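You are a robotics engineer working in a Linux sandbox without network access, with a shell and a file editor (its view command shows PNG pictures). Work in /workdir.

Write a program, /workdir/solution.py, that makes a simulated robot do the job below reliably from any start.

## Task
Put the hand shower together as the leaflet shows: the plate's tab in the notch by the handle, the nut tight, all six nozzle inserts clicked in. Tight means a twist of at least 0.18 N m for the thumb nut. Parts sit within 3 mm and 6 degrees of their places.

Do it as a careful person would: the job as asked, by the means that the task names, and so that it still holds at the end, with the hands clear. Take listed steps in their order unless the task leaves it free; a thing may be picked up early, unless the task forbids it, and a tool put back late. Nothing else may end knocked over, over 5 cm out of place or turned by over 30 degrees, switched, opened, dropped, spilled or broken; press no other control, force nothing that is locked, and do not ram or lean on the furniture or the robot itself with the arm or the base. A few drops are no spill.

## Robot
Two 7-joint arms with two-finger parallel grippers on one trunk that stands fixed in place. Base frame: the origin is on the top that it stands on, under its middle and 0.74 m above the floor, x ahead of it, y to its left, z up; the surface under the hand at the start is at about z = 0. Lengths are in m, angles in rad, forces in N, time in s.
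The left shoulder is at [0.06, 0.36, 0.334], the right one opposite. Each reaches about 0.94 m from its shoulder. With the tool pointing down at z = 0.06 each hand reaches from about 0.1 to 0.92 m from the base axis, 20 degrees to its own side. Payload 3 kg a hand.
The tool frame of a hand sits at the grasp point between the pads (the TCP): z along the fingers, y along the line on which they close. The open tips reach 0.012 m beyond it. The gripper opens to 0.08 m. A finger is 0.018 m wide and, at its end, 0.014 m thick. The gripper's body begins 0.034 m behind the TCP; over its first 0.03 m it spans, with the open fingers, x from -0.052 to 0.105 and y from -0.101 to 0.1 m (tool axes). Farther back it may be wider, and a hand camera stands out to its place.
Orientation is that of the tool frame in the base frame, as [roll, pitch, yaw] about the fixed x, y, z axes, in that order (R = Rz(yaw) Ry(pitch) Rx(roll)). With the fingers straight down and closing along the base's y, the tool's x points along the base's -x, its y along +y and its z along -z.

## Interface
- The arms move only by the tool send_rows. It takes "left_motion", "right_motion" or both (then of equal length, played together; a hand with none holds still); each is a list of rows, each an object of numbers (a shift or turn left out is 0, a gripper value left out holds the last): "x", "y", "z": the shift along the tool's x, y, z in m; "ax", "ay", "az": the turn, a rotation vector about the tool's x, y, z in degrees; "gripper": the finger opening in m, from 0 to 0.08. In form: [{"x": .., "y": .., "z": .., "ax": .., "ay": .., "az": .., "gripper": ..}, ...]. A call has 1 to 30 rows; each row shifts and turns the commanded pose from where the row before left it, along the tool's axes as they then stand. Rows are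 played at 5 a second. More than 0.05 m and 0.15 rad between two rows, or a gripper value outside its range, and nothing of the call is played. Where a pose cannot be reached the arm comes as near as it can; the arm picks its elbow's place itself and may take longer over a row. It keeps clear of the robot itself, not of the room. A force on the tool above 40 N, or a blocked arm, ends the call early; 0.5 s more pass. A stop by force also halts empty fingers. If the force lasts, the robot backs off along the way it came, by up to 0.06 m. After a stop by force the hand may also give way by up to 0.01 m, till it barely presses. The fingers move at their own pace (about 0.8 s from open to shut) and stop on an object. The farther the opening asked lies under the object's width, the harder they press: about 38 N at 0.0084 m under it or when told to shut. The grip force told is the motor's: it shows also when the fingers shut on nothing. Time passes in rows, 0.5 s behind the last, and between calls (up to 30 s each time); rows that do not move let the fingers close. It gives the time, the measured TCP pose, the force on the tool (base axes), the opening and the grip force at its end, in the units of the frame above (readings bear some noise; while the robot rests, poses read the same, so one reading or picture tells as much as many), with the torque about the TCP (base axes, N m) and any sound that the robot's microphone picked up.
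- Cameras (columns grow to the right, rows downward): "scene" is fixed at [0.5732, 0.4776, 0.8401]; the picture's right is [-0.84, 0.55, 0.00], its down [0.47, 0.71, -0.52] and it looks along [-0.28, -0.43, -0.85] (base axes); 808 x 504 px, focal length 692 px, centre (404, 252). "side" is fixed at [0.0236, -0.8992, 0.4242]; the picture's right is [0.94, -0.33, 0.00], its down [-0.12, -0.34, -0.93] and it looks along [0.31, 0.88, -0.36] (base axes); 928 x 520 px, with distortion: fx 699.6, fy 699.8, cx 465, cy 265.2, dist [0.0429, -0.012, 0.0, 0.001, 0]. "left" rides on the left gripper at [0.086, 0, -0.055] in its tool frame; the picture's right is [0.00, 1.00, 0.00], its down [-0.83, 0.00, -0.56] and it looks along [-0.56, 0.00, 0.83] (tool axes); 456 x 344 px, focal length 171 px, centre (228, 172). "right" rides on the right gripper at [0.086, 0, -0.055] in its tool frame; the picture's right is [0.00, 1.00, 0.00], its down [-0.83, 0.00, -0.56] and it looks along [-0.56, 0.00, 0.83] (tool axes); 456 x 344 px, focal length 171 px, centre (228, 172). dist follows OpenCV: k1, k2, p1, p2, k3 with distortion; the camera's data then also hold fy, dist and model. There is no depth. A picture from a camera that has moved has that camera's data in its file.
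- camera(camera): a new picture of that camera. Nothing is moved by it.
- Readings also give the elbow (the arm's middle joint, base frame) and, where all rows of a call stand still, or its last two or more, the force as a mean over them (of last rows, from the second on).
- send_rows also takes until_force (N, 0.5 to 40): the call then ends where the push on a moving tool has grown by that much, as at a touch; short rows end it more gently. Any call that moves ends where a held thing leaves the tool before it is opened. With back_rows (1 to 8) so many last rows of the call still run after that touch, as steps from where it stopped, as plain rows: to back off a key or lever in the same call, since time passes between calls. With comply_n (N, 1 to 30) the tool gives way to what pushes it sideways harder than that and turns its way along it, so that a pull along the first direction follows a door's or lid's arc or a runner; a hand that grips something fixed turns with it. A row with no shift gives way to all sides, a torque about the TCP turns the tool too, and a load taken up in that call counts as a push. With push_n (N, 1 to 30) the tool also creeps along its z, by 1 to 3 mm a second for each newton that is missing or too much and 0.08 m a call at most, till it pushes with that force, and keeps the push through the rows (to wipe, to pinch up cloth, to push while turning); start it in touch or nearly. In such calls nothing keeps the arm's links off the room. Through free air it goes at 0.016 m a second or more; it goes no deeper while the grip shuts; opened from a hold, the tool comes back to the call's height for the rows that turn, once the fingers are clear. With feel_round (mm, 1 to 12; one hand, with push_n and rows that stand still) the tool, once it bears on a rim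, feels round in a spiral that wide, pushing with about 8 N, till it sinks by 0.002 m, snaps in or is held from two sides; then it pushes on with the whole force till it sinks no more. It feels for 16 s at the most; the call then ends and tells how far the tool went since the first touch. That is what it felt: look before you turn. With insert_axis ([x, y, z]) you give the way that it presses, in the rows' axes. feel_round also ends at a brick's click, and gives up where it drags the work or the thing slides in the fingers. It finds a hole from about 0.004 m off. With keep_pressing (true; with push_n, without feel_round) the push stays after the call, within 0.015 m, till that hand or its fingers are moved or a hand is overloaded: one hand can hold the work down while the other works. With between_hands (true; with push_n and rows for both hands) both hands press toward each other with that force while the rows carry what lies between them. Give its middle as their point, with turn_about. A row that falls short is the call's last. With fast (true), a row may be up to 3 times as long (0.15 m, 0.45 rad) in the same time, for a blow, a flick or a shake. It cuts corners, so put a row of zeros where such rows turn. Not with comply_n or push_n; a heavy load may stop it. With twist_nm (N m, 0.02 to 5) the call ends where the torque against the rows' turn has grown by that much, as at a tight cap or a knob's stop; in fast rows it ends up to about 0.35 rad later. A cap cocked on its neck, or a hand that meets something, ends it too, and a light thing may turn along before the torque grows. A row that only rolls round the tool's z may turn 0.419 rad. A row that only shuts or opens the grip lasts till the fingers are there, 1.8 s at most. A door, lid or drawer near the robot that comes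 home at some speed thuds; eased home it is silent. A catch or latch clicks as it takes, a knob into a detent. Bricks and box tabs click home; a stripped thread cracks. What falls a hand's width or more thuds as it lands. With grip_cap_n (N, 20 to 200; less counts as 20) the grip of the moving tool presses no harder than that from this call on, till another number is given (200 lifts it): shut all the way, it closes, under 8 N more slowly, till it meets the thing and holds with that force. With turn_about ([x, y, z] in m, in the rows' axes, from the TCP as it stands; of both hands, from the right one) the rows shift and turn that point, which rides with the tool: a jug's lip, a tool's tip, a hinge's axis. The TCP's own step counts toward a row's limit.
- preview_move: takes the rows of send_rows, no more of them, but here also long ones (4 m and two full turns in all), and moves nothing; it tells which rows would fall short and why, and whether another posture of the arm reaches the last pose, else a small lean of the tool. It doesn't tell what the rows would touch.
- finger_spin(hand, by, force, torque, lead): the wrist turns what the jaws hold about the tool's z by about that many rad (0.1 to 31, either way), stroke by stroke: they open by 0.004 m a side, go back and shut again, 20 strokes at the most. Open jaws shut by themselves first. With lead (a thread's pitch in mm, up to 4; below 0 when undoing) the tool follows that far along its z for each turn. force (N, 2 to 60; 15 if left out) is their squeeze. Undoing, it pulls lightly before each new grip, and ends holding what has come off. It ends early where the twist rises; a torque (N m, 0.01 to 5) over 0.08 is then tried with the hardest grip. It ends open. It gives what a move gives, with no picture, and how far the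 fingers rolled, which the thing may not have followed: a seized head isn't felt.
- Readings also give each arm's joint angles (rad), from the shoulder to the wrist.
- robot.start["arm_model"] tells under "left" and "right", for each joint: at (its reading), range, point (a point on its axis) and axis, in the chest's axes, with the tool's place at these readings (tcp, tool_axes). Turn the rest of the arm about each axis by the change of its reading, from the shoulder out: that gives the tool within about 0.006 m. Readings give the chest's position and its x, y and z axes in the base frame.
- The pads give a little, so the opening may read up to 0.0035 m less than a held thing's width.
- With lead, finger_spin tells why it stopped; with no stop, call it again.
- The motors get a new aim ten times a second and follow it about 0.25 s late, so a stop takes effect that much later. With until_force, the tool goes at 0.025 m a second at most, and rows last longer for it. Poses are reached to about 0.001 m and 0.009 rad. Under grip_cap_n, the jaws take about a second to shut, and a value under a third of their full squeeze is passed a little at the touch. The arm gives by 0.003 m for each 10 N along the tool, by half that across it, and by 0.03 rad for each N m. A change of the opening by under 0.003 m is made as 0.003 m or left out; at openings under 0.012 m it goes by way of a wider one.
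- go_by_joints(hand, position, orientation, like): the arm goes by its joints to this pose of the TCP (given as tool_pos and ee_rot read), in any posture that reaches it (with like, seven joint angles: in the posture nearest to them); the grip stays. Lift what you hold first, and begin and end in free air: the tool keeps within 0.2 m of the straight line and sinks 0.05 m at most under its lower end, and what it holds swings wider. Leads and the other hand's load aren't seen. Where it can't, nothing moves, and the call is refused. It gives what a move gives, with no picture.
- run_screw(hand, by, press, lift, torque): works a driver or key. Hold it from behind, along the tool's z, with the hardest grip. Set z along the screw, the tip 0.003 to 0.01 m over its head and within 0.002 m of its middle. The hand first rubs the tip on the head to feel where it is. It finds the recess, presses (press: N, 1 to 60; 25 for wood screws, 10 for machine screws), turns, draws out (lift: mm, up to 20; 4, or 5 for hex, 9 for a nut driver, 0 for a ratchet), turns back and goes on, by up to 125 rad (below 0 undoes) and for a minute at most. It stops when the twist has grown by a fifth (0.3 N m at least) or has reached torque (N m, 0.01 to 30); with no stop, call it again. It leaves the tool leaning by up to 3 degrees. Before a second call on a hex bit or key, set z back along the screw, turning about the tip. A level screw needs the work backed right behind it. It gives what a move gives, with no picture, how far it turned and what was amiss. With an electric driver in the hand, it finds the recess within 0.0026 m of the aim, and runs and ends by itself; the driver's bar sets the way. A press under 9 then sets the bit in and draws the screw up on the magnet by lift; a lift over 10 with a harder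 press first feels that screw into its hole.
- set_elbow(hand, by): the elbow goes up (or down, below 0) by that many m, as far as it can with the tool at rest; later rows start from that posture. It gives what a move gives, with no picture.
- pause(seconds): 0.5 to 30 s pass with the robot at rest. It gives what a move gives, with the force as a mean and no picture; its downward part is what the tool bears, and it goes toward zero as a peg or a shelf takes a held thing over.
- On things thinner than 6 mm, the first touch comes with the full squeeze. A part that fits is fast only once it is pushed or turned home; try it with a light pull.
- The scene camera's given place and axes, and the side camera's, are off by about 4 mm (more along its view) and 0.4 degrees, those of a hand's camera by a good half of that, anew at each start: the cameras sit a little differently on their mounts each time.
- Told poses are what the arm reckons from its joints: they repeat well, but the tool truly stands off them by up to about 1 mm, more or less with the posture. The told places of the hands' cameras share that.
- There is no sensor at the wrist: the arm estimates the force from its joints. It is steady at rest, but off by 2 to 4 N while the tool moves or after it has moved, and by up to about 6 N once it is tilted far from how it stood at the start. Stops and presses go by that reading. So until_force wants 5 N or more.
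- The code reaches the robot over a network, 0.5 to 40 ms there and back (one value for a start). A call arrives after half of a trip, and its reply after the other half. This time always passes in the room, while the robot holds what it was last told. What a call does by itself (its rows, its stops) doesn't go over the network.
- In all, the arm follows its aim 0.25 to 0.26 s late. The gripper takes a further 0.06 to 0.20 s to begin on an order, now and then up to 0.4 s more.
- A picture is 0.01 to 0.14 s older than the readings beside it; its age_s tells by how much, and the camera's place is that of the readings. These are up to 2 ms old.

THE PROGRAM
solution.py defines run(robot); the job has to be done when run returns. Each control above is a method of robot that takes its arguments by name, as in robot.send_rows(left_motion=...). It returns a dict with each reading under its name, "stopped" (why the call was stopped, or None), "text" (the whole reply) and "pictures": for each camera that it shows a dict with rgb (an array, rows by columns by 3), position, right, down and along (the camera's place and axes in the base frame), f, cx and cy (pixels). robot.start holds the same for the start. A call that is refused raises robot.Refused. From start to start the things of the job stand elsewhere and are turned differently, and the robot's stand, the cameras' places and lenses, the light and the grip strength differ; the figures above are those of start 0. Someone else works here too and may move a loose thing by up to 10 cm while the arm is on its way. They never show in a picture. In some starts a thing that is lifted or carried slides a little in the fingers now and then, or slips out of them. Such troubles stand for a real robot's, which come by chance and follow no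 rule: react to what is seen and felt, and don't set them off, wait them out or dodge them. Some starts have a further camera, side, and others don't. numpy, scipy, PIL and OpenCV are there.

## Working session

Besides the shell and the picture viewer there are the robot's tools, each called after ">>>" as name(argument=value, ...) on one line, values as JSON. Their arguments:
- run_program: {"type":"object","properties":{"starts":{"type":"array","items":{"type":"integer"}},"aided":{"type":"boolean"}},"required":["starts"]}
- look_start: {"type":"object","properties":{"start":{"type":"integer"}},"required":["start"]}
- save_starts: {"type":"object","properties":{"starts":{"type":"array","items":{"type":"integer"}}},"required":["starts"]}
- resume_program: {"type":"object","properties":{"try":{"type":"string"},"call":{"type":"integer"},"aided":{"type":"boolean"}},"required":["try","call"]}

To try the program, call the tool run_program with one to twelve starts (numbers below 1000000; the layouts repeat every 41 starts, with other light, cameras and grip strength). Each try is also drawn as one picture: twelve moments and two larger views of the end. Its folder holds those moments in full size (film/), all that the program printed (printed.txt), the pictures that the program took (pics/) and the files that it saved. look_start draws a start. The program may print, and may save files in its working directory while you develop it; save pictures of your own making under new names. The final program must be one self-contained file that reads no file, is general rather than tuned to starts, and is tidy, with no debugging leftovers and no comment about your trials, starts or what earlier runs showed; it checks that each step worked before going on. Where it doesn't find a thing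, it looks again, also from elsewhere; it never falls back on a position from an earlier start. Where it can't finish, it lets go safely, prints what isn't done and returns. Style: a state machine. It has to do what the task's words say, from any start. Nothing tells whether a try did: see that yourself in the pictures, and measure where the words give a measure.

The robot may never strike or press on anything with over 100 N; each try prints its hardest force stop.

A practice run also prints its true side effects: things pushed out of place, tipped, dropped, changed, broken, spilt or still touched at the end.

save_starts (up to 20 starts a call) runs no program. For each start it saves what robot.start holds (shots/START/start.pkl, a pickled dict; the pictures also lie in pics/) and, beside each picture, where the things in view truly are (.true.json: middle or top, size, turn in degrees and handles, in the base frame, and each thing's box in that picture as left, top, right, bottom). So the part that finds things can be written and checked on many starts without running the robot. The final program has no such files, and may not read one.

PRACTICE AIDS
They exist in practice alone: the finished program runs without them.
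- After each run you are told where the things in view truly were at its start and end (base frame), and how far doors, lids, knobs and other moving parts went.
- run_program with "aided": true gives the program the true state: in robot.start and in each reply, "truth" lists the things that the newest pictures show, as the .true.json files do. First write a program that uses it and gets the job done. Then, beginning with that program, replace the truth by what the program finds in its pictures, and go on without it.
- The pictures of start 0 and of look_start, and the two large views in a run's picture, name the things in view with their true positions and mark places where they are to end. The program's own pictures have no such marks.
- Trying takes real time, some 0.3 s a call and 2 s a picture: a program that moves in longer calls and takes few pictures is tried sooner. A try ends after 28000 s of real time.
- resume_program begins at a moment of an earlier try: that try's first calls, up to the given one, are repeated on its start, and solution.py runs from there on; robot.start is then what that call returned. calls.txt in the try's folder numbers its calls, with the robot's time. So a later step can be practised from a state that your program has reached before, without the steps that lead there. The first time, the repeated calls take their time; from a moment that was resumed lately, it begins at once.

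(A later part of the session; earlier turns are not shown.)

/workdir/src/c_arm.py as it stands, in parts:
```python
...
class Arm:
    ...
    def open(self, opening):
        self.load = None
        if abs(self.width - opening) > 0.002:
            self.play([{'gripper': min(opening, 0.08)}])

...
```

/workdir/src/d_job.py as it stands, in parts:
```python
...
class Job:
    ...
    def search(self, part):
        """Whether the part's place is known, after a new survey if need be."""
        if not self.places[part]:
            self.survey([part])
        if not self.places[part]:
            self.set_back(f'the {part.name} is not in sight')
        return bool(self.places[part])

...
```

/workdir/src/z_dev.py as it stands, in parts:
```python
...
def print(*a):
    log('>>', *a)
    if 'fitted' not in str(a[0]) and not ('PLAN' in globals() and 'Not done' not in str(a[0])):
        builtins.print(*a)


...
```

```bash
cd /workdir; sed -n 1,390p src/d_job.py
```

```text
# ----------------------------------------------------------------------------------------- job

HEADINGS = np.radians(np.arange(0, 360, 15))
LEANS = np.radians([0, 10, 18, 25, 30])
TURNING_LEANS = np.radians([-25, 52])       # the farthest that the hand can lean either way on the table
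WORK_SPOT = np.array([0.30, 0.11, 0.0])     # both arms reach the head and its handle here
MEETING = np.array([0.33, 0.0, 0.19])       # where a part passes from hand to hand
PARKING = {'left': np.array([0.40, 0.42, 0.33]), 'right': np.array([0.36, -0.60, 0.33])}
SURVEY_SPOTS = {'left': [(0.33, 0.28), (0.27, 0.1), (0.27, -0.07), (0.27, -0.24)],
                'right': [(0.33, 0.2), (0.29, 0.03), (0.28, -0.14), (0.33, -0.31), (0.3, -0.5)]}
NUT_PITCH, NUT_TURNS = 0.00125, 5.6
NUT_TORQUE = 0.3

# How the load sits in the hand: its foot in the tool frame, its yaw from the heading, the hand's lean.
Hold = namedtuple('Hold', 'point yaw lean')


def grasp_pose(part, point, heading, lean=0.0):
    """The tool pose that holds a part standing at point; with no part, the fingertips end just over point."""
    hold, depth = (part.hold, 0.016) if part else (0.013, 0.004)
    tips = 0.012 * (np.cos(lean) - 1) + 0.009 * abs(np.sin(lean))
    return point + (hold + tips) * UP - depth * np.sin(lean) * ray(heading), pointing_down(heading, lean)


def grasp_route(part, point):
    """For a heading and a lean: the pose to look from, one just short of the grasp, and the grasp."""
    def route(choice):
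        heading, lean = choice
        grasp = grasp_pose(part, point, heading, lean)
        return [(clear_of(grasp), pointing_down(heading, 0.5 * lean)), backed(grasp, 0.03), grasp]
    return route


def stray_routes(part, lie, to_turn, tries):
    """Routes to a dropped part, with their choices, the best first: across its level diameter, deep
    between the pads and in their middle. Every third try begins with the other directions."""
    yaws = [lie.yaw] if np.sin(lie.tilt) > 0.25 else HEADINGS
    ways = [[(yaw + k * np.pi, to_turn * TURNING_LEANS[k]) for yaw in yaws for k in (0, 1)],
            list(product(HEADINGS, [0.0])), list(product(HEADINGS, [-0.4, 0.5]))]
    shifts = 0, 0.006, 0.009 + 0.3 * part.width / 2
    for choices, shift, depth in product(ways[tries % 3 == 0:], shifts, (0.009, 0.004, 0.001)):
        foot = at_height(lie.middle, max(lie.middle[2] - depth, lie.floor, 0))
        yield lambda choice: grasp_route(None, foot + shift * ray(choice[0]))(choice), choices


def plate_routes(lie):
    """Routes to the boss of a dropped plate, with their choices: along its axis, else across its level diameter."""
    level = lie.yaw + np.radians([0, 20, -20, 180, 160, 200])
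    for share, headings in ((1, HEADINGS), (0.5, level), (0, level), (-0.7, level)):
        def route(heading):
            axes = turn(2, lie.yaw) @ turn(1, share * lie.tilt) @ pointing_down(heading - lie.yaw)
            grasp = backed((lie.middle, axes), 0.006)
            return [(backed(grasp, 0.07)[0], pointing_down(heading)), backed(grasp, 0.03), grasp]
        yield route, headings


def view_pose(point, heading, height, slant):
    """The upright tool pose at this height whose camera sees point at this slant from straight down."""
    axes, camera_height = pointing_down(heading), height - CAMERA[2]
    camera = at_height(point, camera_height) + slant * (camera_height - point[2]) * ray(heading)
    return camera - axes @ CAMERA, axes


class Job:
    """The state machine. A state is a method that returns the next state. If it raises a Setback
    instead, the hand draws back and the state is entered again."""

    MOST_SETBACKS = 15      # for one part

    def __init__(self, robot):
        readings = dict(robot.start)
        self.left, self.right = Arm(robot, 'left', readings), Arm(robot, 'right', readings)
        self.arm = self.right       # the arm at work
        self.to_fit = [DISC, ROTOR, PLATE, RING, NUT] + [INSERT] * 6
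        self.empty_holes = list(range(6))
        self.places = {part: [] for part in self.to_fit}    # where loose parts were last seen
        self.strays = []            # points near which a dropped part may lie
        self.lost_at = WORK_SPOT    # where the hand was when it had the part no more
        self.head = None            # the axis of the body's head, and its handle's direction
        self.leaflet = None
        self.board = None           # in which the inserts stand
        self.in_hand = None         # the load's place in the tool frame
        self.nut_turns = 0.0
        self.secured = False        # whether the present nut is tight, or the insert has clicked
        self.tries = 0              # to grasp a stray, or to fit the load
        self.setbacks = 0
        self.random = np.random.default_rng(0)

    def run(self):
        state = self.start
        while state:
            try:
                state = state()
            except Setback as setback:
                self.set_back(f'{state.__name__}: {setback}')
                self.attempt(self.arm.draw_back)
            if state and self.setbacks > self.MOST_SETBACKS:
                state = self.give_up

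    def set_back(self, reason):
        print(reason)
        self.setbacks += 1

    @property
    def part(self):
        return self.to_fit[0]

    # -- states

    def start(self):
        for arm in (self.left, self.right):
            point, axes = arm.pose
            height = max(point[2], 0.32)
            arm.move((at_height(point, height), axes), 0.005)
            arm.move((np.array([min(point[0], 0.36), point[1], height]), axes), 0.005)
        self.hand_work_to(self.left)
        return self.survey_table

    def survey_table(self):
        views = self.survey([DISC, ROTOR, PLATE, RING])
        self.leaflet = find_leaflet(views) or self.leaflet
        self.head = next(iter(scan(views, BODY_SHAPE)), self.head)
        if not (self.head and self.leaflet):
            raise Setback('the shower body or the leaflet is not in sight')
        return self.calibrate_left

    def calibrate_left(self):
        if not self.search(PLATE):
            return self.survey_table
        self.places[PLATE] = [self.calibrate(PLATE.shape, self.places[PLATE].pop())]
        return self.pick

    def pick(self):
        part = self.part
        if part is NUT and not self.places[NUT]:
            return self.fetch_nut
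        if part is NUT and not self.right.gripping:
            return self.hold_handle
        self.hand_work_to(self.right if part is INSERT else self.left)
        if not self.search(part):
            return self.fetch_stray
        grasps = self.upright_grasps()
        if not grasps:
            return self.fetch_nut if part is NUT else self.lift_out
        return self.take(grasps, then=self.put_in_hole if part is INSERT else self.put_on_stud)

    def lift_out(self):
        """Take a part that has to go elsewhere first, with the hand and the lean that reach it."""
        part = self.part
        if not self.search(part):
            return self.fetch_stray
        for arm in (self.arm, self.other_arm):
            self.hand_work_to(arm).open(part.width + 0.02)
            self.prepare(leave_out=part)
            for lean in np.roll(LEANS, -self.setbacks):
                grasps = self.ranked(grasp_route(part, self.places[part][0].point), product(HEADINGS, (lean, -lean)))
                if grasps:
                    return self.take(grasps, then=self.set_down)
        raise OutOfReach(f'the {part.name} is out of reach')

    def fetch_stray(self):
        """Take up a dropped part and bring it to a free spot. If it lies on its side or head there,
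        it is taken with the hand leaning one way, to be set down leaning the other."""
        part = self.part
        usual, other = (self.right, self.left) if part in (NUT, INSERT) else (self.left, self.right)
        self.hand_work_to(usual if self.setbacks % 9 < 7 else other).open(part.width + 0.008)
        views, lie = self.find_stray()
        if not lie:
            return self.check
        place = Place(at_height(lie.middle, 0), 0.0)
        if lie.tilt < 0.2 and lie.floor < 0.004 and part is INSERT:
            self.prepare()
            route = grasp_route(part, place.point)
            grasps = self.ranked(route, product(HEADINGS, [0.0]))
            if grasps:
                self.grasp(route(self.enter(route, options=grasps)), place)
                return self.put_in_hole
        elif lie.tilt < 0.2 and lie.floor < 0.004:
            self.places[part] = scan(views, part.shape)
            if self.places[part]:
                return self.pick
        to_turn = part is not PLATE and apart(lie.middle, self.free_spot()) < 0.05
        self.grasp(self.go_over_stray(lie, to_turn), place, within=0.01)
        self.set_back(f'the {part.name} lay tilted by {np.degrees(lie.tilt):.0f} degrees')
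        turned = to_turn and abs(self.in_hand.lean) > 0.1
        self.in_hand = self.in_hand._replace(lean=turned * (TURNING_LEANS.sum() - self.in_hand.lean))
        return self.set_down_stray

    def turn_over(self):
        """Pass a part that is upside down to the other hand, which takes it from the opposite side."""
        part, (foot, _, lean) = self.part, self.in_hand
        giver, taker = (self.left, self.right) if self.left.load else (self.right, self.left)
        if not giver.load:
            self.hand_work_to(self.other_arm)
            return self.check
        heading = bearing(taker.planner.shoulder - giver.planner.shoulder)

        def offer(roll):
            axes = pointing_down(heading, np.pi / 2) @ turn(2, roll) @ turn(1, lean)
            return MEETING - axes @ foot, axes

        def grip(roll):
            return MEETING + (part.hold - part.height) * ray(heading), pointing_down(heading + np.pi, np.pi / 2) @ turn(2, roll)

        self.arm = taker
        taker.draw_back()
        taker.open(part.width + 0.02)
        self.prepare()
        roll = self.enter(lambda roll: [backed(grip(roll), 0.1)], np.radians([45, -45]))
        self.arm = giver
        self.prepare()
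        self.enter(lambda roll: [offer(roll)], [roll])
        taker.move(backed(grip(roll), 0.03))
        taken = not taker.feel(grip(roll)) and taker.shut(part.width)
        (giver if taken else taker).open(part.width + 0.02)
        self.attempt(lambda: taker.move(backed(grip(roll), 0.1), 0.005))
        if not taken:
            raise Setback(f'the {taker.hand} hand does not get the {part.name}')
        taker.load, self.in_hand = part, Hold(np.array([0, 0, part.hold]), 0.0, 0.0)
        self.attempt(self.park)
        self.arm = taker
        self.set_back(f'the {part.name} lay upside down')
        return self.set_down

    def set_down(self):
        if not self.arm.load:
            return self.check
        place = self.lay_down()
        self.setbacks += 1
        if self.part is INSERT:
            return self.fetch_stray
        self.places[self.part].insert(0, place)
        return self.pick

    def set_down_stray(self):
        if not self.arm.load:
            return self.check
        self.lay_down()
        return self.fetch_stray

    def put_on_stud(self):
        arm, part = self.arm, self.part
        if not arm.load:
            return self.check
        self.tries += 1
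        if self.tries > 2:
            return self.set_down
        seat = self.line_up()
        if part is NUT:
            seat, self.nut_turns = raised(seat, NUT_TURNS * NUT_PITCH), 0.0
        self.lower_to(seat, 0.0025 if part is NUT else 0.009)
        if part is NUT:
            return self.screw_down
        arm.let_go()
        return self.check

    def check(self):
        """Look whether the present part sits where it belongs."""
        part, self.lost_at, self.tries = self.part, self.arm.pose[0], 0
        view = self.attempt(lambda: self.find_head(self.head_shape(with_part=True)))
        marks, enough = part.fitted or part.shape.marks[:1], 0.65 if part is INSERT else 0.8
        if not view or view.match(marks, self.seat_point(), self.head.yaw, 0.9).min() < enough:
            self.set_back(f'the {part.name} is not in its place')
            self.strays = []
            return self.fetch_stray
        if part in (NUT, INSERT) and not self.secured:
            return self.grip_again if part is NUT else self.press_home
        print(f'{part.name} fitted')
        self.to_fit.pop(0)
        self.setbacks, self.secured = 0, False
        if part is INSERT:
            self.empty_holes.pop(0)
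        return self.finish if not self.to_fit else self.slide_body if part is RING else self.pick

    def slide_body(self):
        """Draw the body by its ring to where both arms reach it; the handle trails behind."""
        arm = self.hand_work_to(self.left)
        self.find_head()
        spot = np.array([WORK_SPOT[0], np.clip(self.head.point[1] + 0.08, WORK_SPOT[1], 0.27), 0])

        def route(heading):
            grip, end = (grasp_pose(RING, at_height(point, RING.seat), heading) for point in (self.head.point, spot))
            return [view_pose(self.head.point, heading, 0.14, 0.2), raised(grip, 0.04), grip, end, raised(end, 0.04)]

        arm.open(RING.width + 0.02)
        self.prepare(leave_out='head')
        heading = self.enter(route, HEADINGS)
        self.see_head()
        _, above, grip, end, _ = route(heading)
        arm.move(above, 0.001)
        if arm.feel(grip) or not arm.shut(RING.width):
            raise Setback('no grip on the spray ring')
        arm.play(arm.rows_to([end], 0.008))
        self.head = Place(at_height(arm.pose[0], 0), self.head.yaw)
        arm.let_go()
        return self.calibrate_right

    def calibrate_right(self):
        self.hand_work_to(self.right)
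        self.find_head()
        self.head = self.calibrate(self.head_shape(), self.head)
        return self.pick

    def fetch_nut(self):
        """The right hand brings the nut to where the left can take it."""
        self.hand_work_to(self.right)
        self.survey([NUT, INSERT])
        return self.lift_out

    def hold_handle(self):
        arm = self.hand_work_to(self.right)
        self.find_head()
        point, along = self.head

        def route(choice):
            side, lean = choice
            grip = at_height(point + 0.165 * ray(along), 0.022), pointing_down(along + side * np.pi, lean if side else -lean)
            return [(clear_of(grip), grip[1]), backed(grip, 0.04), grip]

        arm.open(0.055)
        self.prepare(leave_out='head', also=[Post(point, 0.125, 0.085, 0.4)])
        grips = self.ranked(route, [(side, lean) for side in (0, 1) for lean in (0.45, 0.52, 0.6, 0.9, 1.0)])
        if not grips:
            self.set_back('the handle is out of reach')
            return self.slide_body
        self.prepare(leave_out='head')
        _, near, grip = route(self.enter(route, options=grips))
        arm.move(near)
        if arm.feel(grip) or not arm.shut(HANDLE_WIDTH):
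            raise Setback('no grip on the handle')
        self.arm = self.left
        return self.pick if self.places[NUT] else self.grip_again

    def screw_down(self):
        """Turn the nut stroke by stroke in a light grip, till it bears the twist of a firm one."""
        arm = self.arm
        if not arm.is_down:
            return self.put_on_stud
        arm.load, start = None, arm.pose
        while self.nut_turns < 2 * NUT_TURNS:
            if not arm.shut(NUT.width, 20):
                raise Setback('the thumb nut is not between the fingers')
            sink = NUT_PITCH / 15 if arm.pose[0][2] > NUT.seat + NUT.hold + 0.001 else 0
            resisted = arm.play([{'az': 24, 'z': sink}] * 6, twist_nm=0.2)['stopped']
            self.roll_back(start)
            if resisted or self.nut_turns > NUT_TURNS + 0.4:
                if all(self.bears_twist(start, rows) for rows in (25, 8, 8)):
                    if self.nut_turns < NUT_TURNS - 1.2:
                        raise Setback('the thumb nut jams')
                    self.secured = True
                    arm.let_go()
                    return self.check
        self.nut_turns = NUT_TURNS
        raise Setback('the thumb nut does not get tight')

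    def put_in_hole(self):
        arm = self.arm
        if not arm.load:
            return self.check
        self.tries += 1
        if self.tries > 2:
            return self.set_down
        seat = self.line_up()
        self.lower_to(seat, 0.0065)
        arm.press(22)
        arm.let_go()
        self.secured = arm.clicked
        return self.check

    def press_home(self):
        """Press with shut fingers on an insert that is in its hole, but has not clicked."""
        arm = self.arm
        arm.open(0.004)
        self.prepare(leave_out='head')
        heading = self.enter(self.fit_route(), self.fit_headings())
        self.see_head()
        top = self.seat_point() + (INSERT.height + 0.012) * UP, pointing_down(heading)
        arm.move(raised(top, 0.015), 0.0006)
        arm.feel(raised(top, -0.002), 8)
        arm.press(24)
        arm.draw_back()
        if not arm.clicked:
            self.set_back('the insert does not click')
            self.strays = [self.head.point]
            return self.fetch_stray
        self.secured = True
        return self.check
```

```bash
cd /workdir; sed -n 391,775p src/d_job.py
```

```text
    def grip_again(self):
        """Take hold of a nut that is on the stud, but not yet tight."""
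        arm = self.arm
        if arm is self.right or not self.right.gripping:
            return self.hold_handle
        arm.open(NUT.width + 0.009)
        self.prepare(leave_out='head')
        heading = self.enter(self.fit_route(), self.fit_headings())
        self.see_head()
        grip = raised(grasp_pose(NUT, self.seat_point(), heading), 0.004)
        arm.move(raised(grip, 0.03), 0.0006)
        if arm.feel(grip) or not arm.shut(NUT.width):
            raise Setback('no grip on the thumb nut')
        return self.screw_down

    def finish(self):
        self.park()
        print('The hand shower is put together.')

    def give_up(self):
        if self.arm.load:
            self.attempt(self.lay_down)
        if self.arm.load:
            self.attempt(lambda: self.arm.feel((at_height(self.arm.pose[0], 0.016), self.arm.pose[1]), 6))
        for self.arm in (self.arm, self.other_arm):
            self.attempt(self.arm.let_go)
            self.attempt(self.park)
        print('Not done:', ', '.join(part.name for part in self.to_fit) or 'parking the arms')

    # -- moving

    @property
    def other_arm(self):
        return self.right if self.arm is self.left else self.left

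    @staticmethod
    def attempt(action):
        try:
            return action()
        except Setback as setback:
            print(setback)

    def hand_work_to(self, arm):
        if arm is not self.arm:
            self.park()
            self.arm = arm
        arm.draw_back()
        return arm

    def roll_back(self, start):
        """Open from the nut and roll back to the start of the stroke, which is counted."""
        angle = gap(start, self.arm.pose)[1]
        self.arm.play([{'gripper': NUT.width + 0.009}] + [{'az': -np.degrees(angle) / 7}] * 7)
        self.nut_turns += angle / (2 * np.pi)

    def bears_twist(self, start, rows):
        """Whether the nut, firmly gripped and slowly turned, stops the hand within so many rows."""
        stopped = self.arm.shut(NUT.width, 30) and self.arm.play([{'az': 2}] * rows, twist_nm=NUT_TORQUE)['stopped']
        self.roll_back(start)
        return stopped

    def body_solids(self):
        if not self.head:
            return []
        point, yaw = self.head
        return [Post(point, 0.056, 0, 0.035 if PLATE in self.to_fit else 0.05), Post(point, 0.017, 0, 0.06),
                Box(at_height(point + 0.13 * ray(yaw), 0.016), (0.075, 0.014, 0.016), turn(2, yaw))]

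    def filled_holes(self):
        point, yaw = self.head
        return [point + HOLE_CIRCLE * ray(yaw + angle) for angle in HOLE_ANGLES[:6 - len(self.empty_holes)]]

    def known_inserts(self):
        """Columns round the inserts that are fitted or wait their turn."""
        return [Post(point, 0.013, -1, 1) for point in self.filled_holes() + [place.point for place in self.places[INSERT]]]

    def head_solids(self):
        """The body in more detail, with the parts that are fitted to it, all a little smaller than they are."""
        point = self.head.point
        fitted = [(part, point) for part in (DISC, ROTOR, PLATE, RING, NUT) if part not in self.to_fit]
        fitted += [(INSERT, hole) for hole in self.filled_holes()]
        solids = [Post(point, 0.005, 0, 0.056), Post(point, 0.05, 0, 0.012), Post(point, 0.056, 0, 0.035, 0.0505)]
        solids += [post for part, axis in fitted for post in posts(part, at_height(axis, part.seat))]
        return [post._replace(radius=post.radius - 0.002, top=post.top - 0.001) for post in solids] + self.body_solids()[-1:]

    def loose_solids(self, leave_out=None):
        """The parts that wait their turn, and the inserts' board."""
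        solids = [post for part, places in self.places.items() if part is not leave_out
                  for place in places for post in posts(part, place.point)]
        return solids + [self.board] if self.board and leave_out is not INSERT else solids

    def room_solids(self):
        return FIXTURES + [leaflet_box(self.leaflet)] + self.other_arm.planner.base

    def prepare(self, leave_out=None, also=()):
        """Tell the planner of the arm at work what is in the way now."""
        arm, other = self.arm, self.other_arm
        obstacles = self.room_solids() + self.loose_solids(leave_out) + list(also)
        if leave_out != 'head':
            obstacles += self.body_solids()
        centres, radii = other.planner.balls(other.q[None])
        arm.planner.obstacles, arm.planner.other_arm = obstacles, (centres[0], radii)
        arm.planner.opening, arm.planner.load_radius = arm.width, arm.load.radius if arm.load else 0

    def ranked(self, route, choices):
        """(cost, choice, first posture) for the choices whose route the arm can follow."""
        choices = list(choices)
        found = self.arm.planner.rank([route(choice) for choice in choices], self.arm.q)
        return [(cost, choices[k], q) for k, (cost, q) in found.items()]

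    def enter(self, route, choices=None, options=None):
        """Travel to the start of the easiest route; after setbacks, others get their turn."""
        options = options or self.ranked(route, choices)
        chance = self.random.uniform(0, 0.3 * min(self.setbacks, 5), len(options))
        for k in np.argsort([option[0] for option in options] + chance)[:4]:
            _, choice, q = options[k]
            first, *rest = route(choice)
            try:
                self.arm.travel(first, q)
            except OutOfReach:
                continue
            if not rest or self.arm.reaches(rest):
                return choice
        raise OutOfReach(f'the {self.arm.hand} arm finds no way there')

    def enter_first(self, routes):
        """Travel to the start of the first of these routes that has a choice in reach; gives its poses."""
        for route, choices in routes:
            with suppress(OutOfReach):
                return route(self.enter(route, choices))
        raise OutOfReach(f'the {self.arm.hand} arm finds no way there')

    def park(self):
        self.prepare()
        self.enter(lambda heading: [(PARKING[self.arm.hand], pointing_down(heading))], HEADINGS)

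    def upright_grasps(self):
        """The ways to take the part from straight above. The plate has to end with its tab at the handle."""
        part, place = self.part, self.places[self.part][0]
        self.arm.open(part.width + 0.02)
        self.prepare(leave_out=part)
        grasps = self.ranked(grasp_route(part, place.point), [(heading, 0.0) for heading in HEADINGS])
        if part is not PLATE or not grasps:
            return grasps
        self.prepare(leave_out='head')
        turned = [heading + self.head.yaw - place.yaw for _, (heading, _), _ in grasps]
        onward = self.arm.planner.rank([self.fit_route()(heading) for heading in turned], self.arm.q)
        return [(grasps[k][0] + cost, *grasps[k][1:]) for k, (cost, _) in onward.items()]

    def fit_route(self):
        """For a heading: the pose to look at the head from, and the way down to the part's seat."""
        def route(heading):
            seat = grasp_pose(self.part, self.seat_point(), heading)
            look = view_pose(self.head.point, heading, *((0.18, 0.1) if self.part is PLATE else (0.15, 0.15)))
            poses = [look, raised(seat, 0.065 - self.part.seat), seat]
            if self.part is NUT:
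                poses += [(seat[0], pointing_down(heading + swing)) for swing in (0.5, -0.6, -1.8, -3.0)]
            return poses
        return route

    def fit_headings(self):
        """The plate's tab has to meet the notch; by an insert, the fingers have room only along the rim."""
        if self.part is PLATE:
            return [self.head.yaw - self.in_hand.yaw]
        if self.part is INSERT:
            return self.head.yaw + HOLE_ANGLES[self.empty_holes[0]] + np.array([0, np.pi])
        return HEADINGS

    def take(self, grasps, then):
        """Grasp the present part after a close look at it, and lift it; gives the state to go on with."""
        arm, part, expected = self.arm, self.part, self.places[self.part][0]
        self.prepare(leave_out=part)
        choice = self.enter(grasp_route(part, expected.point), options=grasps)
        view = arm.look()
        place = sight(view, part.shape, expected, 0.025)
        if not place:
            self.places[part].pop(0)
            raise Setback(f'the {part.name} is no longer there')
        self.places[part][0] = place
        if apart(place.point, expected.point) > 0.012:
            raise Setback(f'the {part.name} has moved')
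        self.grasp(grasp_route(part, place.point)(choice), place)
        self.places[part].pop(0)
        upside_down = part is NUT and view.pit(place.point + part.height * UP) > 0.08
        return self.turn_over if upside_down else then

    def go_over_stray(self, lie, to_turn):
        """Travel to the best route to a dropped part for which one of the arms has room; gives that route."""
        part, self.tries = self.part, self.tries + 1
        for arm in (self.arm, self.other_arm):
            self.hand_work_to(arm).open(part.width + (0.02 if part is PLATE else 0.008))
            self.prepare(leave_out='head', also=self.head_solids())
            with suppress(OutOfReach):
                return self.enter_first(plate_routes(lie) if part is PLATE else stray_routes(part, lie, to_turn, self.tries))
        raise OutOfReach(f'there is no room for the fingers by the {part.name}')

    def grasp(self, route, place, within=0.0025):
        arm, part, (_, near, grasp) = self.arm, self.part, route
        heading, lean = heading_and_lean(grasp[1])
        arm.move(near, 0.0006)
        arm.feel(grasp)
        point, axes = arm.pose
        if gap(arm.pose, grasp)[0] > within:
            raise Setback(f'the fingers do not get round the {part.name}')
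        if not arm.shut(part.width):
            raise Setback(f'no grip on the {part.name}: the fingers are {arm.width:.3f} apart')
        arm.load, arm.clicked, self.tries = part, False, 0
        self.in_hand = Hold((place.point - point) @ axes * (1, 0, 1), place.yaw - heading, lean)
        self.attempt(arm.lift)

    def free_spot(self):
        """A spot on the table that is easy to reach, with room all round."""
        self.prepare()
        near = WORK_SPOT + ((0.06, -0.24, 0) if self.part is INSERT else (0.08, 0.08, 0))
        spots = grid(near, 0.16, 0.02)
        room = np.min([obstacle.distance(spots + 0.005 * UP) for obstacle in self.arm.planner.obstacles], axis=0)
        return spots[np.argmax(np.minimum(room, self.part.radius + 0.06) - 0.1 * np.linalg.norm(spots - near, axis=1))]

    def lay_down(self):
        """Put the load on the free spot; gives its place there."""
        arm, spot = self.arm, self.free_spot()
        leans = self.in_hand.lean * np.array([1, 0.7, 0])
        down = self.enter_first((grasp_route(None, spot), product(HEADINGS, [lean])) for lean in leans)[-1]
        arm.move(raised(down, 0.028))
        arm.feel(raised(down, 0.001), 6, step=0.002)
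        self.strays = [spot]
        arm.let_go()
        return Place(spot, heading_and_lean(down[1])[0] + self.in_hand.yaw)

    def line_up(self):
        """Bring the load just over its seat after a look at the head; gives the tool's pose at the seat."""
        arm, part = self.arm, self.part
        self.prepare(leave_out='head')
        heading = self.enter(self.fit_route(), self.fit_headings())
        yaw_before = self.head.yaw
        self.see_head()
        axes = pointing_down(heading + self.head.yaw - yaw_before)
        seat = self.seat_point() - axes @ self.in_hand.point, axes
        arm.move(raised(seat, 0.072 - part.seat))
        arm.move(raised(seat, part.entry + 0.009 - part.seat), 0.0003)
        return seat

    def lower_to(self, seat, within):
        """Lower the load to its seat; where it catches on the way, feel round for the opening."""
        arm = self.arm
        for attempt in range(3):
            if attempt < 2:
                arm.feel(raised(seat, -0.003), 8)
            else:
                arm.play([{}] * 3, push_n=8, feel_round=3)
            if arm.clicked or arm.pose[0][2] < seat[0][2] + within:
                return
        raise Setback(f'the {self.part.name} does not go down')

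    # -- looking

    def head_shape(self, with_part=False):
        """How the head looks now, or once the present part is in its place."""
        if PLATE in self.to_fit[with_part:]:
            return BODY_SHAPE
        if self.part is PLATE:
            return plate_shape(0.04, self.empty_holes, HANDLE, STUD)
        return plate_shape(0.04, self.empty_holes[with_part and self.part is INSERT:], HANDLE)

    def seat_point(self):
        point = at_height(self.head.point, self.part.seat)
        if self.part is INSERT:
            return point + HOLE_CIRCLE * ray(self.head.yaw + HOLE_ANGLES[self.empty_holes[0]])
        return point

    def look_at(self, point, height, slant, headings=HEADINGS):
        self.prepare()
        self.enter(lambda heading: [view_pose(point, heading, height, slant)], headings)
        return self.arm.look()

    def looks_at(self, point, height, slant, heading_sets, most):
        """Views of a point, one for each set of headings that is in reach."""
        views = []
        for headings in heading_sets:
            if len(views) < most:
                with suppress(OutOfReach):
                    views.append(self.look_at(point, height, slant, headings))
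        return views

    def looks_round(self, point, height):
        """Views of a point from two to four sides; close to the arm's base, from higher and farther out."""
        outward = ray(bearing(point - self.arm.planner.shoulder))
        for out in (0, 0.04, 0.08):
            views = self.looks_at(point + out * outward, height + out, 0.55, HEADINGS.reshape(4, -1)[:, :4], most=4)
            if len(views) > 1:
                return views
        return []

    def survey(self, parts=(), spots=None):
        """Look over this arm's side of the table; after setbacks, from other places and directions."""
        views, spread = [], min(self.setbacks, 3)
        for spot in spots or SURVEY_SPOTS[self.arm.hand]:
            spot = at_height(spot[:2] + spread * self.random.uniform(-0.025, 0.025, 2), 0)
            across = np.pi / 2 + spread * self.random.uniform(-0.3, 0.3) + np.array([0, np.pi, 0.4, np.pi - 0.4])
            views += self.looks_at(spot, 0.22, 0.1 if self.arm.load is PLATE else 0.4, [across, HEADINGS], most=1)
        for part in parts:
            self.places[part] = scan(views, part.shape, INSERT_FOOT * (part is INSERT), self.to_fit.count(part),
                                     keep_off=self.body_solids())
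        if len(self.places[INSERT]) >= 5:
            self.board = find_board(self.places[INSERT])
        return views

    def search(self, part):
        """Whether the part's place is known, after a new survey if need be."""
        if not self.places[part]:
            self.survey([part])
        if not self.places[part]:
            self.set_back(f'the {part.name} is not in sight')
        return bool(self.places[part])

    def find_stray(self):
        """Views of the dropped part from all round, and how it lies: on the table, the board or the head."""
        part, found = self.part, []
        bases = [Post(arm.planner.shoulder, 0.12, 0, 0.1) for arm in (self.left, self.right)]
        known = self.room_solids() + bases + self.known_inserts()
        if not self.strays:
            points = [place.point for place in scan(self.survey(), blob(part), most=3, keep_off=known + self.body_solids())]
            self.strays = sorted([point for point in points if apart(point, self.head.point) > 0.06] + [self.head.point],
                                 key=lambda point: apart(point, self.lost_at))
        while self.strays and not any(lie.score > 0.8 for _, lie in found):
            near, reach = self.strays.pop(0), 0.03
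            on_head = apart(near, self.head.point) <= 0.06
            if on_head:
                view = self.attempt(self.find_head)
                near, reach = self.head.point, 0.075
                if part is PLATE and view and view.match(DISC.shape.marks[:1], at_height(near, DISC.seat)) > 0.8:
                    known.append(Post(near, 0.04, 0, 1))    # the disc shows, so the plate is not over it
            views = self.looks_round(near, 0.045 + reach + part.radius)
            solids = self.head_solids() + self.loose_solids()
            if views:
                found.append((views, how_it_lies(views, part, near, reach, solids, keep_off=known)))
            if views and on_head and part is NUT:
                off_plate = [Post(near, 0.026, 0, 1), Post(near, 1, -1, 0.04)]
                lie = how_it_lies(views, NUT_ON_PLATE, near, 0.06, solids, keep_off=off_plate)
                found += [(views, lie)] * int(lie.score > 0.78)
        views, lie = max(found, key=lambda fit: fit[1].score, default=([], None))
        self.strays = [at_height(lie.middle, 0)] if lie and lie.score > 0.8 else []
        return views, lie if lie and lie.score > 0.68 else None

    def see_head(self):
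        """Measure the head from where the hand is; if it has moved, plans for its old place are void."""
        head = sight(self.arm.look(), self.head_shape(), self.head, 0.015)
        if not head:
            self.find_head()
            raise Setback('the shower head has moved')
        self.head = head

    def find_head(self, *other_shapes):
        """Look at the head from close by, after a search if it is not where it was; gives the view."""
        shapes = [*other_shapes, self.head_shape()]
        nearby = [self.head.point + (0, y, 0) for y in (-0.09, 0, 0.09)]
        for spots in (None, nearby, SURVEY_SPOTS[self.arm.hand]):
            views = self.survey(spots=spots) if spots else []
            guess = next((place for shape in shapes for place in scan(views, shape)), self.head)
            view = self.look_at(guess.point, *((0.18, 0.1) if self.arm.load is PLATE else (0.14, 0.2)))
            for shape in shapes:
                head = sight(view, shape, guess, 0.015)
                if head:
                    self.head = head
                    return view
        raise Setback('the shower head is not in sight')

    def calibrate(self, shape, place):
        """Find how the camera sits on the hand from views all round the face plate; gives its place."""
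        arm, views = self.arm, []
        for heading, height in ((np.pi, 0.25), (1.0, 0.12), (np.pi, 0.1), (-1.0, 0.12)):
            views.append(self.look_at(place.point, height, 0.25, heading + np.array([0, -0.3, 0.3, -0.6, 0.6])))
            seen = sight(views[-1], shape, place, 0.02)
            if not seen:
                raise Setback('the face plate is no longer there')
            arm.mount, place = fit_mount(views, shape, [place] * (len(views) - 1) + [seen])
        return place


def run(robot):
    Job(robot).run()
```

```bash
cd /workdir; sed -n 445,468p runs/044_start27/x_dev.txt | cut -c1-260; echo ------; sed -n 180,205p runs/044_start33/x_dev.txt | cut -c1-260; grep -i "hardest\|force stop" runs/044_start{27,33}/*.txt | cut -c1-200 | head; cat src/z_dev.py | head -130
```

```text
== check nozzle insert t=1084.6 cpu=71 turns=5.69
      look 144 ['find_head', '<lambda>'] t=1085.5
      CHECK nozzle insert [1.]
>> nozzle insert fitted
== pick nozzle insert t=1085.5 cpu=71 turns=5.69
      look 145 ['take', 'pick'] t=1089.3
      note right send_rows {'until_force': 10} 1093.2 [ 0.4014 -0.2807  0.0275] [-1.9, 0.5, 1.0] w 0.0383 []
#### drop s of nozzle insert at [0.263 0.084 0.093] head [0.306 0.108 0.   ]
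== put_in_hole nozzle insert t=1102.1 cpu=72 turns=5.69
== check nozzle insert t=1102.1 cpu=72 turns=5.69
      look 146 ['find_head', '<lambda>'] t=1103.1
      CHECK nozzle insert [0.87]
== press_home nozzle insert t=1103.1 cpu=72 turns=5.69
      look 147 ['press_home', 'g'] t=1105.7
      note right send_rows {'until_force': 8} 1109.9 [0.2738 0.0875 0.0696] [0.0, 1.3, 3.1] w 0.003 ["stopped in row 5 (right hand): the force on the tool changed by as much as was asked; the commanded pose now lies on the row's line, as far along as the tool 
      note right send_rows {'until_force': 24} 1113.1 [0.2727 0.0877 0.0605] [-0.4, 2.0, 2.4] w 0.003 ['stopped in row 14 (right hand): the force on the tool passed its limit at 40 N (the readings are from after the stop); the commanded pose is now the measure
>> the insert does not click
== fetch_stray nozzle insert t=1114.1 cpu=72 turns=5.69
      look 148 ['find_head', 'attempt'] t=1116.1
      look 149 ['looks_at', 'looks_round'] t=1117.5
      look 150 ['looks_at', 'looks_round'] t=1119.5
      look 151 ['looks_at', 'looks_round'] t=1126.4
      look 152 ['looks_at', 'looks_round'] t=1128.6
   LIE 149+4 slate reach 0.075 score 0.74 at [263  80  49] tilt 62 yaw 34 | true off [-3 -2 -2] tilt 81 from head 45
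------
      in hand nozzle insert [-0.5 -0.1 -0.6] tilt 0 dyaw 0.0 w 0.0175
      note right send_rows {'until_force': 8} 537.9 [0.3166 0.0751 0.054 ] [1.0, 0.4, 1.2] w 0.0183 ["stopped in row 6 (right hand): the force on the tool changed by as much as was asked; the commanded pose now lies on the row's line, as far along as the tool 
      note right send_rows {'until_force': 22} 540.6 [0.3168 0.0754 0.054 ] [1.3, 1.0, 2.3] w 0.0183 ["stopped in row 10 (right hand): the force on the tool changed by as much as was asked; the commanded pose now lies on the row's line, as far along as the too
== check nozzle insert t=542.4 cpu=32 turns=5.64
      look 70 ['find_head', '<lambda>'] t=543.7
      CHECK nozzle insert [1.]
== press_home nozzle insert t=543.7 cpu=32 turns=5.64
      look 71 ['press_home', 'g'] t=546.2
      note right send_rows {'until_force': 8} 549.3 [0.3171 0.0759 0.0632] [2.9, -1.0, 2.4] w 0.0047 ["stopped in row 5 (right hand): the force on the tool changed by as much as was asked; the commanded pose now lies on the row's line, as far along as the tool
      note right send_rows {'until_force': 24} 552.3 [0.3176 0.0756 0.0619] [1.0, -0.7, 1.1] w 0.0047 ['heard: snap', "stopped in row 12 (right hand): the force on the tool changed by as much as was asked; the commanded pose now lies on the row's line, as far 
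== check nozzle insert t=553.4 cpu=32 turns=5.64
      look 72 ['find_head', '<lambda>'] t=554.5
      CHECK nozzle insert [1.]
>> nozzle insert fitted
== pick nozzle insert t=554.5 cpu=32 turns=5.64
      look 73 ['take', 'pick'] t=562.6
      note right send_rows {'until_force': 10} 568.3 [ 0.349  -0.5354  0.027 ] [2.6, -0.8, 1.5] w 0.0386 ['stopped in row 8 (right hand): the force on the tool passed its limit at 40 N (the readings are from after the stop); the commanded pose is now the measu
#### drop h of nozzle insert at [0.282 0.148 0.117] head [0.3  0.11 0.  ]
== put_in_hole nozzle insert t=580.6 cpu=33 turns=5.64
== check nozzle insert t=580.6 cpu=33 turns=5.64
      look 74 ['find_head', '<lambda>'] t=581.5
      CHECK nozzle insert [0.13]
>> the nozzle insert is not in its place
== fetch_stray nozzle insert t=581.5 cpu=33 turns=5.64
      look 75 ['looks_at', 'survey'] t=584.0
      look 76 ['looks_at', 'survey'] t=585.9


# ---- development hooks
import sys, pickle, time, inspect, traceback, builtins
np.set_printoptions(precision=4, suppress=True, linewidth=200)
COUNT = [0]
LAST = {}
HOVER_LOOK = True


def log(*a):
    with open('x_dev.txt', 'a') as f:
        builtins.print(*a, file=f)


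def print(*a):
    log('>>', *a)
    if 'fitted' not in str(a[0]) and not ('PLAN' in globals() and 'Not done' not in str(a[0])):
        builtins.print(*a)


def install(robot):
    real_camera = robot.camera

    def look(self):
        reply = real_camera(camera=self.hand)
        picture = reply['pictures'][self.hand]
        stack = [f.function for f in inspect.stack()[1:6] if f.function not in ('look_at', 'see_head')]
        e = dict(n=COUNT[0], hand=self.hand, pic=picture, pose=self.pose, width=self.width, stack=stack, q=self.q,
                 truth=reply.get('truth'), load=self.load and self.load.name, t=self.readings['t'], in_hand=JOB.in_hand and tuple(JOB.in_hand),
                 part=JOB.to_fit[0].name if JOB.to_fit else None, left=len(JOB.to_fit), mount=self.mount, head=JOB.head and tuple(JOB.head), empty=list(JOB.empty_holes))
        with open('x_log.pkl', 'ab') as f:
            pickle.dump(e, f)
        log(f'      look {COUNT[0]} {stack[:2]} t={self.readings["t"]}')
        COUNT[0] += 1
        LAST['truth'] = reply.get('truth')
        if self.load and reply.get('truth') and JOB.in_hand:
            p, R = self.pose
            near = [t for t in reply['truth'] if t['name'] == self.load.name and t['centre'][2] > 0.045 and apart(t['centre'], p) < .02]
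            for t in near:
                foot = np.array(t['centre']) - self.load.height / 2 * UP - (self.load is PLATE) * .0035 * ray(np.radians(t['yaw']))
                d = ((foot - p) @ R - JOB.in_hand.point) * 1e3
                dy = np.degrees(wrap(np.radians(t['yaw']) - heading_and_lean(R)[0] - JOB.in_hand.yaw)) * (self.load is PLATE)
                log('      SLID' if max(abs(d).max(), abs(dy), t['tilt']) > 1.8 else '      in hand', self.load.name, d.round(1), 'tilt', t['tilt'], 'dyaw', round(dy, 1), 'w', self.width)
        return View(picture, self.mount, self.load)
    Arm.look = look
    real_call = Arm.call

    def call(self, control, **arguments):
        before = self.readings.get('text')
        try:
            return real_call(self, control, **arguments)
        except OutOfReach as e:
            log('      refused', control, str(e)[:50], self.hand, 'from', self.q.round(2), 'to', (np.array(arguments.get('like', 0)) * JOINT_SIGNS[self.hand]).round(2), self.pose[0], np.round(arguments.get('position', 0), 3), 'load', self.load and self.load.name)
            raise
        finally:
            text = self.readings.get('text') or ''
            if self.planner.obstacles:
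                centres, radii = self.planner.balls(self.q[None])
                gaps = [(o.distance(centres) - radii).min() for o in self.planner.obstacles[:9]]
                if min(gaps) < 0.012 or self.planner.slack(self.q[None]).min() < -0.1:
                    log('      close', self.hand, control, int(np.argmin(gaps)), round(min(gaps), 3), self.q.round(2))
            if text is not before:
                notes = [l for l in text.split('\n') if l and not l.startswith(('left_', 'right_', 'chest', 't:', 'left joints', 'right joints', 'stops so far'))]
                special = {k: v for k, v in arguments.items() if k in ('until_force', 'push_n', 'feel_round')}
                if notes or special:
                    log('      note', self.hand, control, special, self.readings['t'], self.pose[0], self.readings[self.hand + '_force'], 'w', self.width, [n[:230] for n in notes])
    Arm.call = call
    real_match = View.match

    def match(self, marks, points, yaws=0.0, unseen=0.4):
        r = real_match(self, marks, points, yaws, unseen)
        if unseen == 0.9 and sys._getframe(1).f_code.co_name == 'check':
            log('      CHECK', JOB.part.name, r.round(2))
        return r
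    View.match = match
    global how_it_lies
    real_lies = how_it_lies

    def how_it_lies(views, part, near, reach, *more, **k):
        look = part.look
        lie = real_lies(views, part, near, reach, *more, **k)
        ts = sorted([t for t in LAST.get('truth') or [] if t['name'] == part.name], key=lambda t: apart(t['centre'], lie.middle))
        t = ts and ts[0]
        log(f'   LIE {COUNT[0] - len(views)}+{len(views)} {look} reach {reach} score {lie.score:.2f} at', (lie.middle * 1e3).round().astype(int), f'tilt {np.degrees(lie.tilt):.0f} yaw {np.degrees(lie.yaw):.0f}',
            t and f"| true off {((np.array(t['centre']) - lie.middle) * 1e3).round().astype(int)} tilt {t['tilt']} from head {apart(t['centre'], JOB.head.point) * 1e3:.0f}")
        with open('x_lies.pkl', 'ab') as f:
            pickle.dump(dict(n=COUNT[0] - len(views), count=len(views), part=part.name, look=look, near=near, reach=reach, to_fit=[p.name for p in JOB.to_fit]), f)
        return lie
    real_over = Job.go_over_stray

    def go_over_stray(self, lie, leans):
        route = real_over(self, lie, leans)
        p, R = route[-1]
        h, l = np.degrees(heading_and_lean(R))
        log(f'   LIE grasp heading {h:.0f} lean {l:.0f} off', ((p - lie.middle) @ R * 1e3).round(), f'radial {np.degrees(bearing(lie.middle - self.head.point)):.0f}')
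        return route
    Job.go_over_stray = go_over_stray
    real_line_up = Job.line_up

    def line_up(self):
        seat = real_line_up(self)
        log('      seat', seat[0])
        if HOVER_LOOK:
            self.arm.look()
        return seat
    Job.line_up = line_up
    for name in ('start survey_table calibrate_left pick lift_out fetch_stray turn_over set_down set_down_stray put_on_stud check slide_body calibrate_right fetch_nut '
                 'hold_handle screw_down put_in_hole press_home grip_again finish give_up').split():
        def wrap_state(f, name=name):
            def g(self):
                log(f'== {name} {self.to_fit[0].name if self.to_fit else ""} t={self.left.readings["t"]} cpu={time.process_time():.0f} turns={self.nut_turns:.2f}')
                return f(self)
            g.__name__ = name
            return g
        if hasattr(Job, name):
            setattr(Job, name, wrap_state(getattr(Job, name)))


def run(robot):
    global JOB
    if not hasattr(Job, 'installed'):
        install(robot)
        Job.installed = True
    JOB = Job(robot)
    JOB.run()
```

```bash
cd /workdir; python3 - <<'E'
import glob,re,collections
cnt=collections.Counter(); zs=[]
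for f in sorted(glob.glob('runs/0[2-4]*_start*/x_dev.txt')):
    L=open(f).read().split('\n')
    for i,l in enumerate(L):
        if l.startswith('== pick nozzle'):
            for m in L[i+1:i+8]:
                if m.startswith('=='): break
                g=re.search(r"until_force': 10\} \S+ \[\s*(\S+)\s+(\S+)\s+(\S+?)\s*\] (\[.*?\]) w \S+ (.*)",m)
                if g:
                    k='40' if 'limit at 40' in m else 'stop' if 'stopped' in m else 'free'
                    cnt[k]+=1
                    if k!='free': print(f[5:16],k,g.group(1,2,3,4))
print(cnt)
E
ls runs/044_start33; grep -rn "limit at 40" runs/0[2-4]*/x_dev.txt | cut -c1-140
```

```text
044_start33 40 ('0.349', '-0.5354', '0.027', '[2.6, -0.8, 1.5]')
Counter({'free': 240, '40': 1})
calls.txt
film
film.png
pics
printed.txt
solution.py
x_dev.txt
x_lies.pkl
x_log.pkl
runs/029_start15/x_dev.txt:231:      note right send_rows {'push_n': 25} 588.0 [0.282  0.0962 0.0534] [1.1, 0.7, 2.1] w 0.0184 ['stopped in 
runs/029_start17/x_dev.txt:124:      note right send_rows {'push_n': 25} 373.0 [0.3144 0.0747 0.0539] [2.0, 0.0, 2.8] w 0.0184 ['stopped in 
runs/029_start23/x_dev.txt:190:      note right send_rows {'push_n': 25} 530.8 [0.2627 0.1181 0.0527] [-1.1, -2.9, 3.8] w 0.0185 ['stopped i
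runs/029_start24/x_dev.txt:184:      note right send_rows {'push_n': 28} 503.5 [0.3308 0.1443 0.0616] [-1.7, 1.4, 3.7] w 0.0047 ['heard: sna
runs/029_start24/x_dev.txt:200:      note right send_rows {'push_n': 25} 532.4 [0.3034 0.1502 0.0527] [-1.6, 1.3, 1.5] w 0.0183 ['stopped in
runs/033_start31/x_dev.txt:161:      note left send_rows {} 442.7 [0.4608 0.2088 0.0228] [0.8, -0.1, -1.5] w 0.0282 ['stopped in row 1 (left
runs/033_start36/x_dev.txt:23:      note left send_rows {} 69.9 [ 0.2057 -0.2015  0.0249] [0.0, 0.5, 0.4] w 0.0591 ['stopped in row 1 (left 
runs/034_start37/x_dev.txt:313:      note right send_rows {} 873.3 [0.3765 0.2111 0.015 ] [-2.3, 1.1, -1.0] w 0.0272 ['stopped in row 1 (rig
runs/034_start37/x_dev.txt:314:>> set_down_stray: stopped in row 1 (right hand): the force on the tool passed its limit at 40 N (the reading
runs/034_start38/x_dev.txt:372:      note right send_rows {} 1038.8 [0.3484 0.181  0.0242] [-0.9, -0.1, 2.0] w 0.0 ['stopped in row 1 (right
runs/036_start30/x_dev.txt:486:      note right send_rows {'until_force': 10} 1496.0 [ 0.3971 -0.2362  0.026 ] [0.7, -1.0, 3.1] w 0.0266 ['s
runs/036_start50/x_dev.txt:354:      note right send_rows {} 906.2 [ 0.3409 -0.444   0.0267] [-4.6, -4.9, 0.7] w 0.0 ['stopped in row 1 (rig
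runs/036_start50/x_dev.txt:409:      note right send_rows {} 1063.7 [ 0.4018 -0.4979  0.0282] [0.1, -4.0, 2.8] w 0.013 ['stopped in row 1 (r
runs/036_start78/x_dev.txt:229:      note right send_rows {} 756.4 [ 0.3525 -0.4406  0.0265] [-1.2, 1.0, 3.0] w 0.023 ['stopped in row 1 (ri
runs/036_start78/x_dev.txt:398:      note right send_rows {} 1248.5 [ 0.3988 -0.4962  0.0265] [-0.3, -2.0, 2.2] w 0.015 ['stopped in row 1 (
runs/036_start78/x_dev.txt:407:      note right send_rows {'until_force': 10} 1279.9 [ 0.4078 -0.493   0.0266] [-2.5, 1.0, 0.3] w 0.025 ['st
runs/036_start78/x_dev.txt:460:      note right send_rows {'push_n': 8, 'feel_round': 3} 1427.2 [0.3255 0.1458 0.0728] [-2.0, 1.4, 4.8] w 0.
runs/039_start5/x_dev.txt:468:      note left send_rows {'until_force': 6} 1325.7 [0.3811 0.1902 0.0248] [-0.7, -0.3, -0.1] w 0.0279 ['stopp
runs/039_start5/x_dev.txt:516:      note left send_rows {'until_force': 6} 1460.3 [0.3797 0.1881 0.0244] [-0.3, 0.0, -0.3] w 0.0282 ['stoppe
runs/039_start5/x_dev.txt:546:      note left send_rows {'until_force': 6} 1547.2 [0.3811 0.1896 0.0244] [-0.6, 0.2, 1.6] w 0.0279 ['stopped
runs/044_start27/x_dev.txt:460:      note right send_rows {'until_force': 24} 1113.1 [0.2727 0.0877 0.0605] [-0.4, 2.0, 2.4] w 0.003 ['stopp
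runs/044_start33/x_dev.txt:196:      note right send_rows {'until_force': 10} 568.3 [ 0.349  -0.5354  0.027 ] [2.6, -0.8, 1.5] w 0.0386 ['st
```

```bash
cd /workdir; grep -n "LIE\|^####\|^>>" runs/044_start33/x_dev.txt | cut -c1-170 | sed -n 1,200p | awk 'NR>=1' | grep -n -B3 -A3 "tilted by 6" | cut -c1-170 | tail -45
```

```text
31-400:   LIE 111+4 slate reach 0.03 score 0.64 at [353 125  51] tilt 61 yaw 70 | true off [-3  0 -1] tilt 90 from head 51
32-406:   LIE 116+4 slate reach 0.075 score 0.70 at [353 120  53] tilt 60 yaw -42 | true off [-3  5 -3] tilt 90 from head 51
33-407:   LIE grasp heading -107 lean 0 off [ 0.  0. -4.] radial 16
34:409:>> the nozzle insert lay tilted by 60 degrees
35-417:   LIE 120+4 slate reach 0.03 score 0.83 at [ 386 -130   10] tilt 90 yaw -5 | true off [-5  0  0] tilt 90 from head 254
36-418:   LIE grasp heading -90 lean 0 off [ 0.  0. -4.] radial -70
37-420:>> the nozzle insert lay tilted by 90 degrees
--
47-480:>> the nozzle insert is not in its place
48-491:   LIE 148+4 slate reach 0.03 score 0.86 at [348 -79  11] tilt 60 yaw 39 | true off [-2 -1 -2] tilt 60 from head 198
49-492:   LIE grasp heading -141 lean 0 off [ 0.  0. -4.] radial -76
50:494:>> the nozzle insert lay tilted by 60 degrees
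51-502:   LIE 152+4 slate reach 0.03 score 0.86 at [ 382 -131   11] tilt 60 yaw 3 | true off [-4  1 -2] tilt 60 from head 255
52-503:   LIE grasp heading -75 lean 0 off [ 0.  0. -4.] radial -71
53:505:>> the nozzle insert lay tilted by 60 degrees
54-513:   LIE 156+4 slate reach 0.03 score 0.87 at [ 386 -130   11] tilt 60 yaw -24 | true off [-4  2 -2] tilt 60 from head 254
55-514:   LIE grasp heading -150 lean 0 off [ 0.  0. -4.] radial -71
56:516:>> the nozzle insert lay tilted by 60 degrees
57-524:   LIE 160+4 slate reach 0.03 score 0.86 at [ 382 -132   11] tilt 60 yaw -17 | true off [-4  2 -2] tilt 60 from head 255
58-525:   LIE grasp heading 180 lean 0 off [ 0.  0. -4.] radial -72
59:527:>> the nozzle insert lay tilted by 60 degrees
60-535:   LIE 164+4 slate reach 0.03 score 0.86 at [ 381 -131   11] tilt 60 yaw 1 | true off [-4  1 -2] tilt 60 from head 254
61-536:   LIE grasp heading -30 lean 0 off [ 0.  0. -4.] radial -72
62:538:>> the nozzle insert lay tilted by 60 degrees
63-546:   LIE 168+4 slate reach 0.03 score 0.86 at [ 380 -131   11] tilt 61 yaw -28 | true off [-3  2 -2] tilt 60 from head 253
64-547:   LIE grasp heading -28 lean -25 off [-1.  0. -7.] radial -72
65:555:>> the nozzle insert lay tilted by 61 degrees
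66-558:>> set_down_stray: the nozzle insert left the fingers
67-563:>> the nozzle insert is not in its place
68-574:   LIE 177+4 slate reach 0.03 score 0.89 at [462 -76  13] tilt 0 yaw 119 | true off [ 0  0 -4] tilt 0 from head 248
--
71-606:>> the nozzle insert is not in its place
72-617:   LIE 193+4 slate reach 0.03 score 0.81 at [ 363 -487   24] tilt 61 yaw 78 | true off [ 1 -1 -1] tilt 60 from head 605
73-618:   LIE grasp heading -102 lean 0 off [ 0.  0. -4.] radial -84
74:620:>> the nozzle insert lay tilted by 61 degrees
75-628:   LIE 197+4 slate reach 0.03 score 0.88 at [ 380 -134   11] tilt 61 yaw -105 | true off [ 0  4 -2] tilt 60 from head 256
76-629:   LIE grasp heading 75 lean 52 off [ 3.  0. -6.] radial -73
77:631:>> the nozzle insert lay tilted by 61 degrees
78-639:   LIE 201+4 slate reach 0.03 score 0.86 at [ 380 -123   13] tilt 0 yaw 6 | true off [ 0  0 -4] tilt 0 from head 250
79-659:>> nozzle insert fitted
80-664:>> the nozzle insert left the fingers
```

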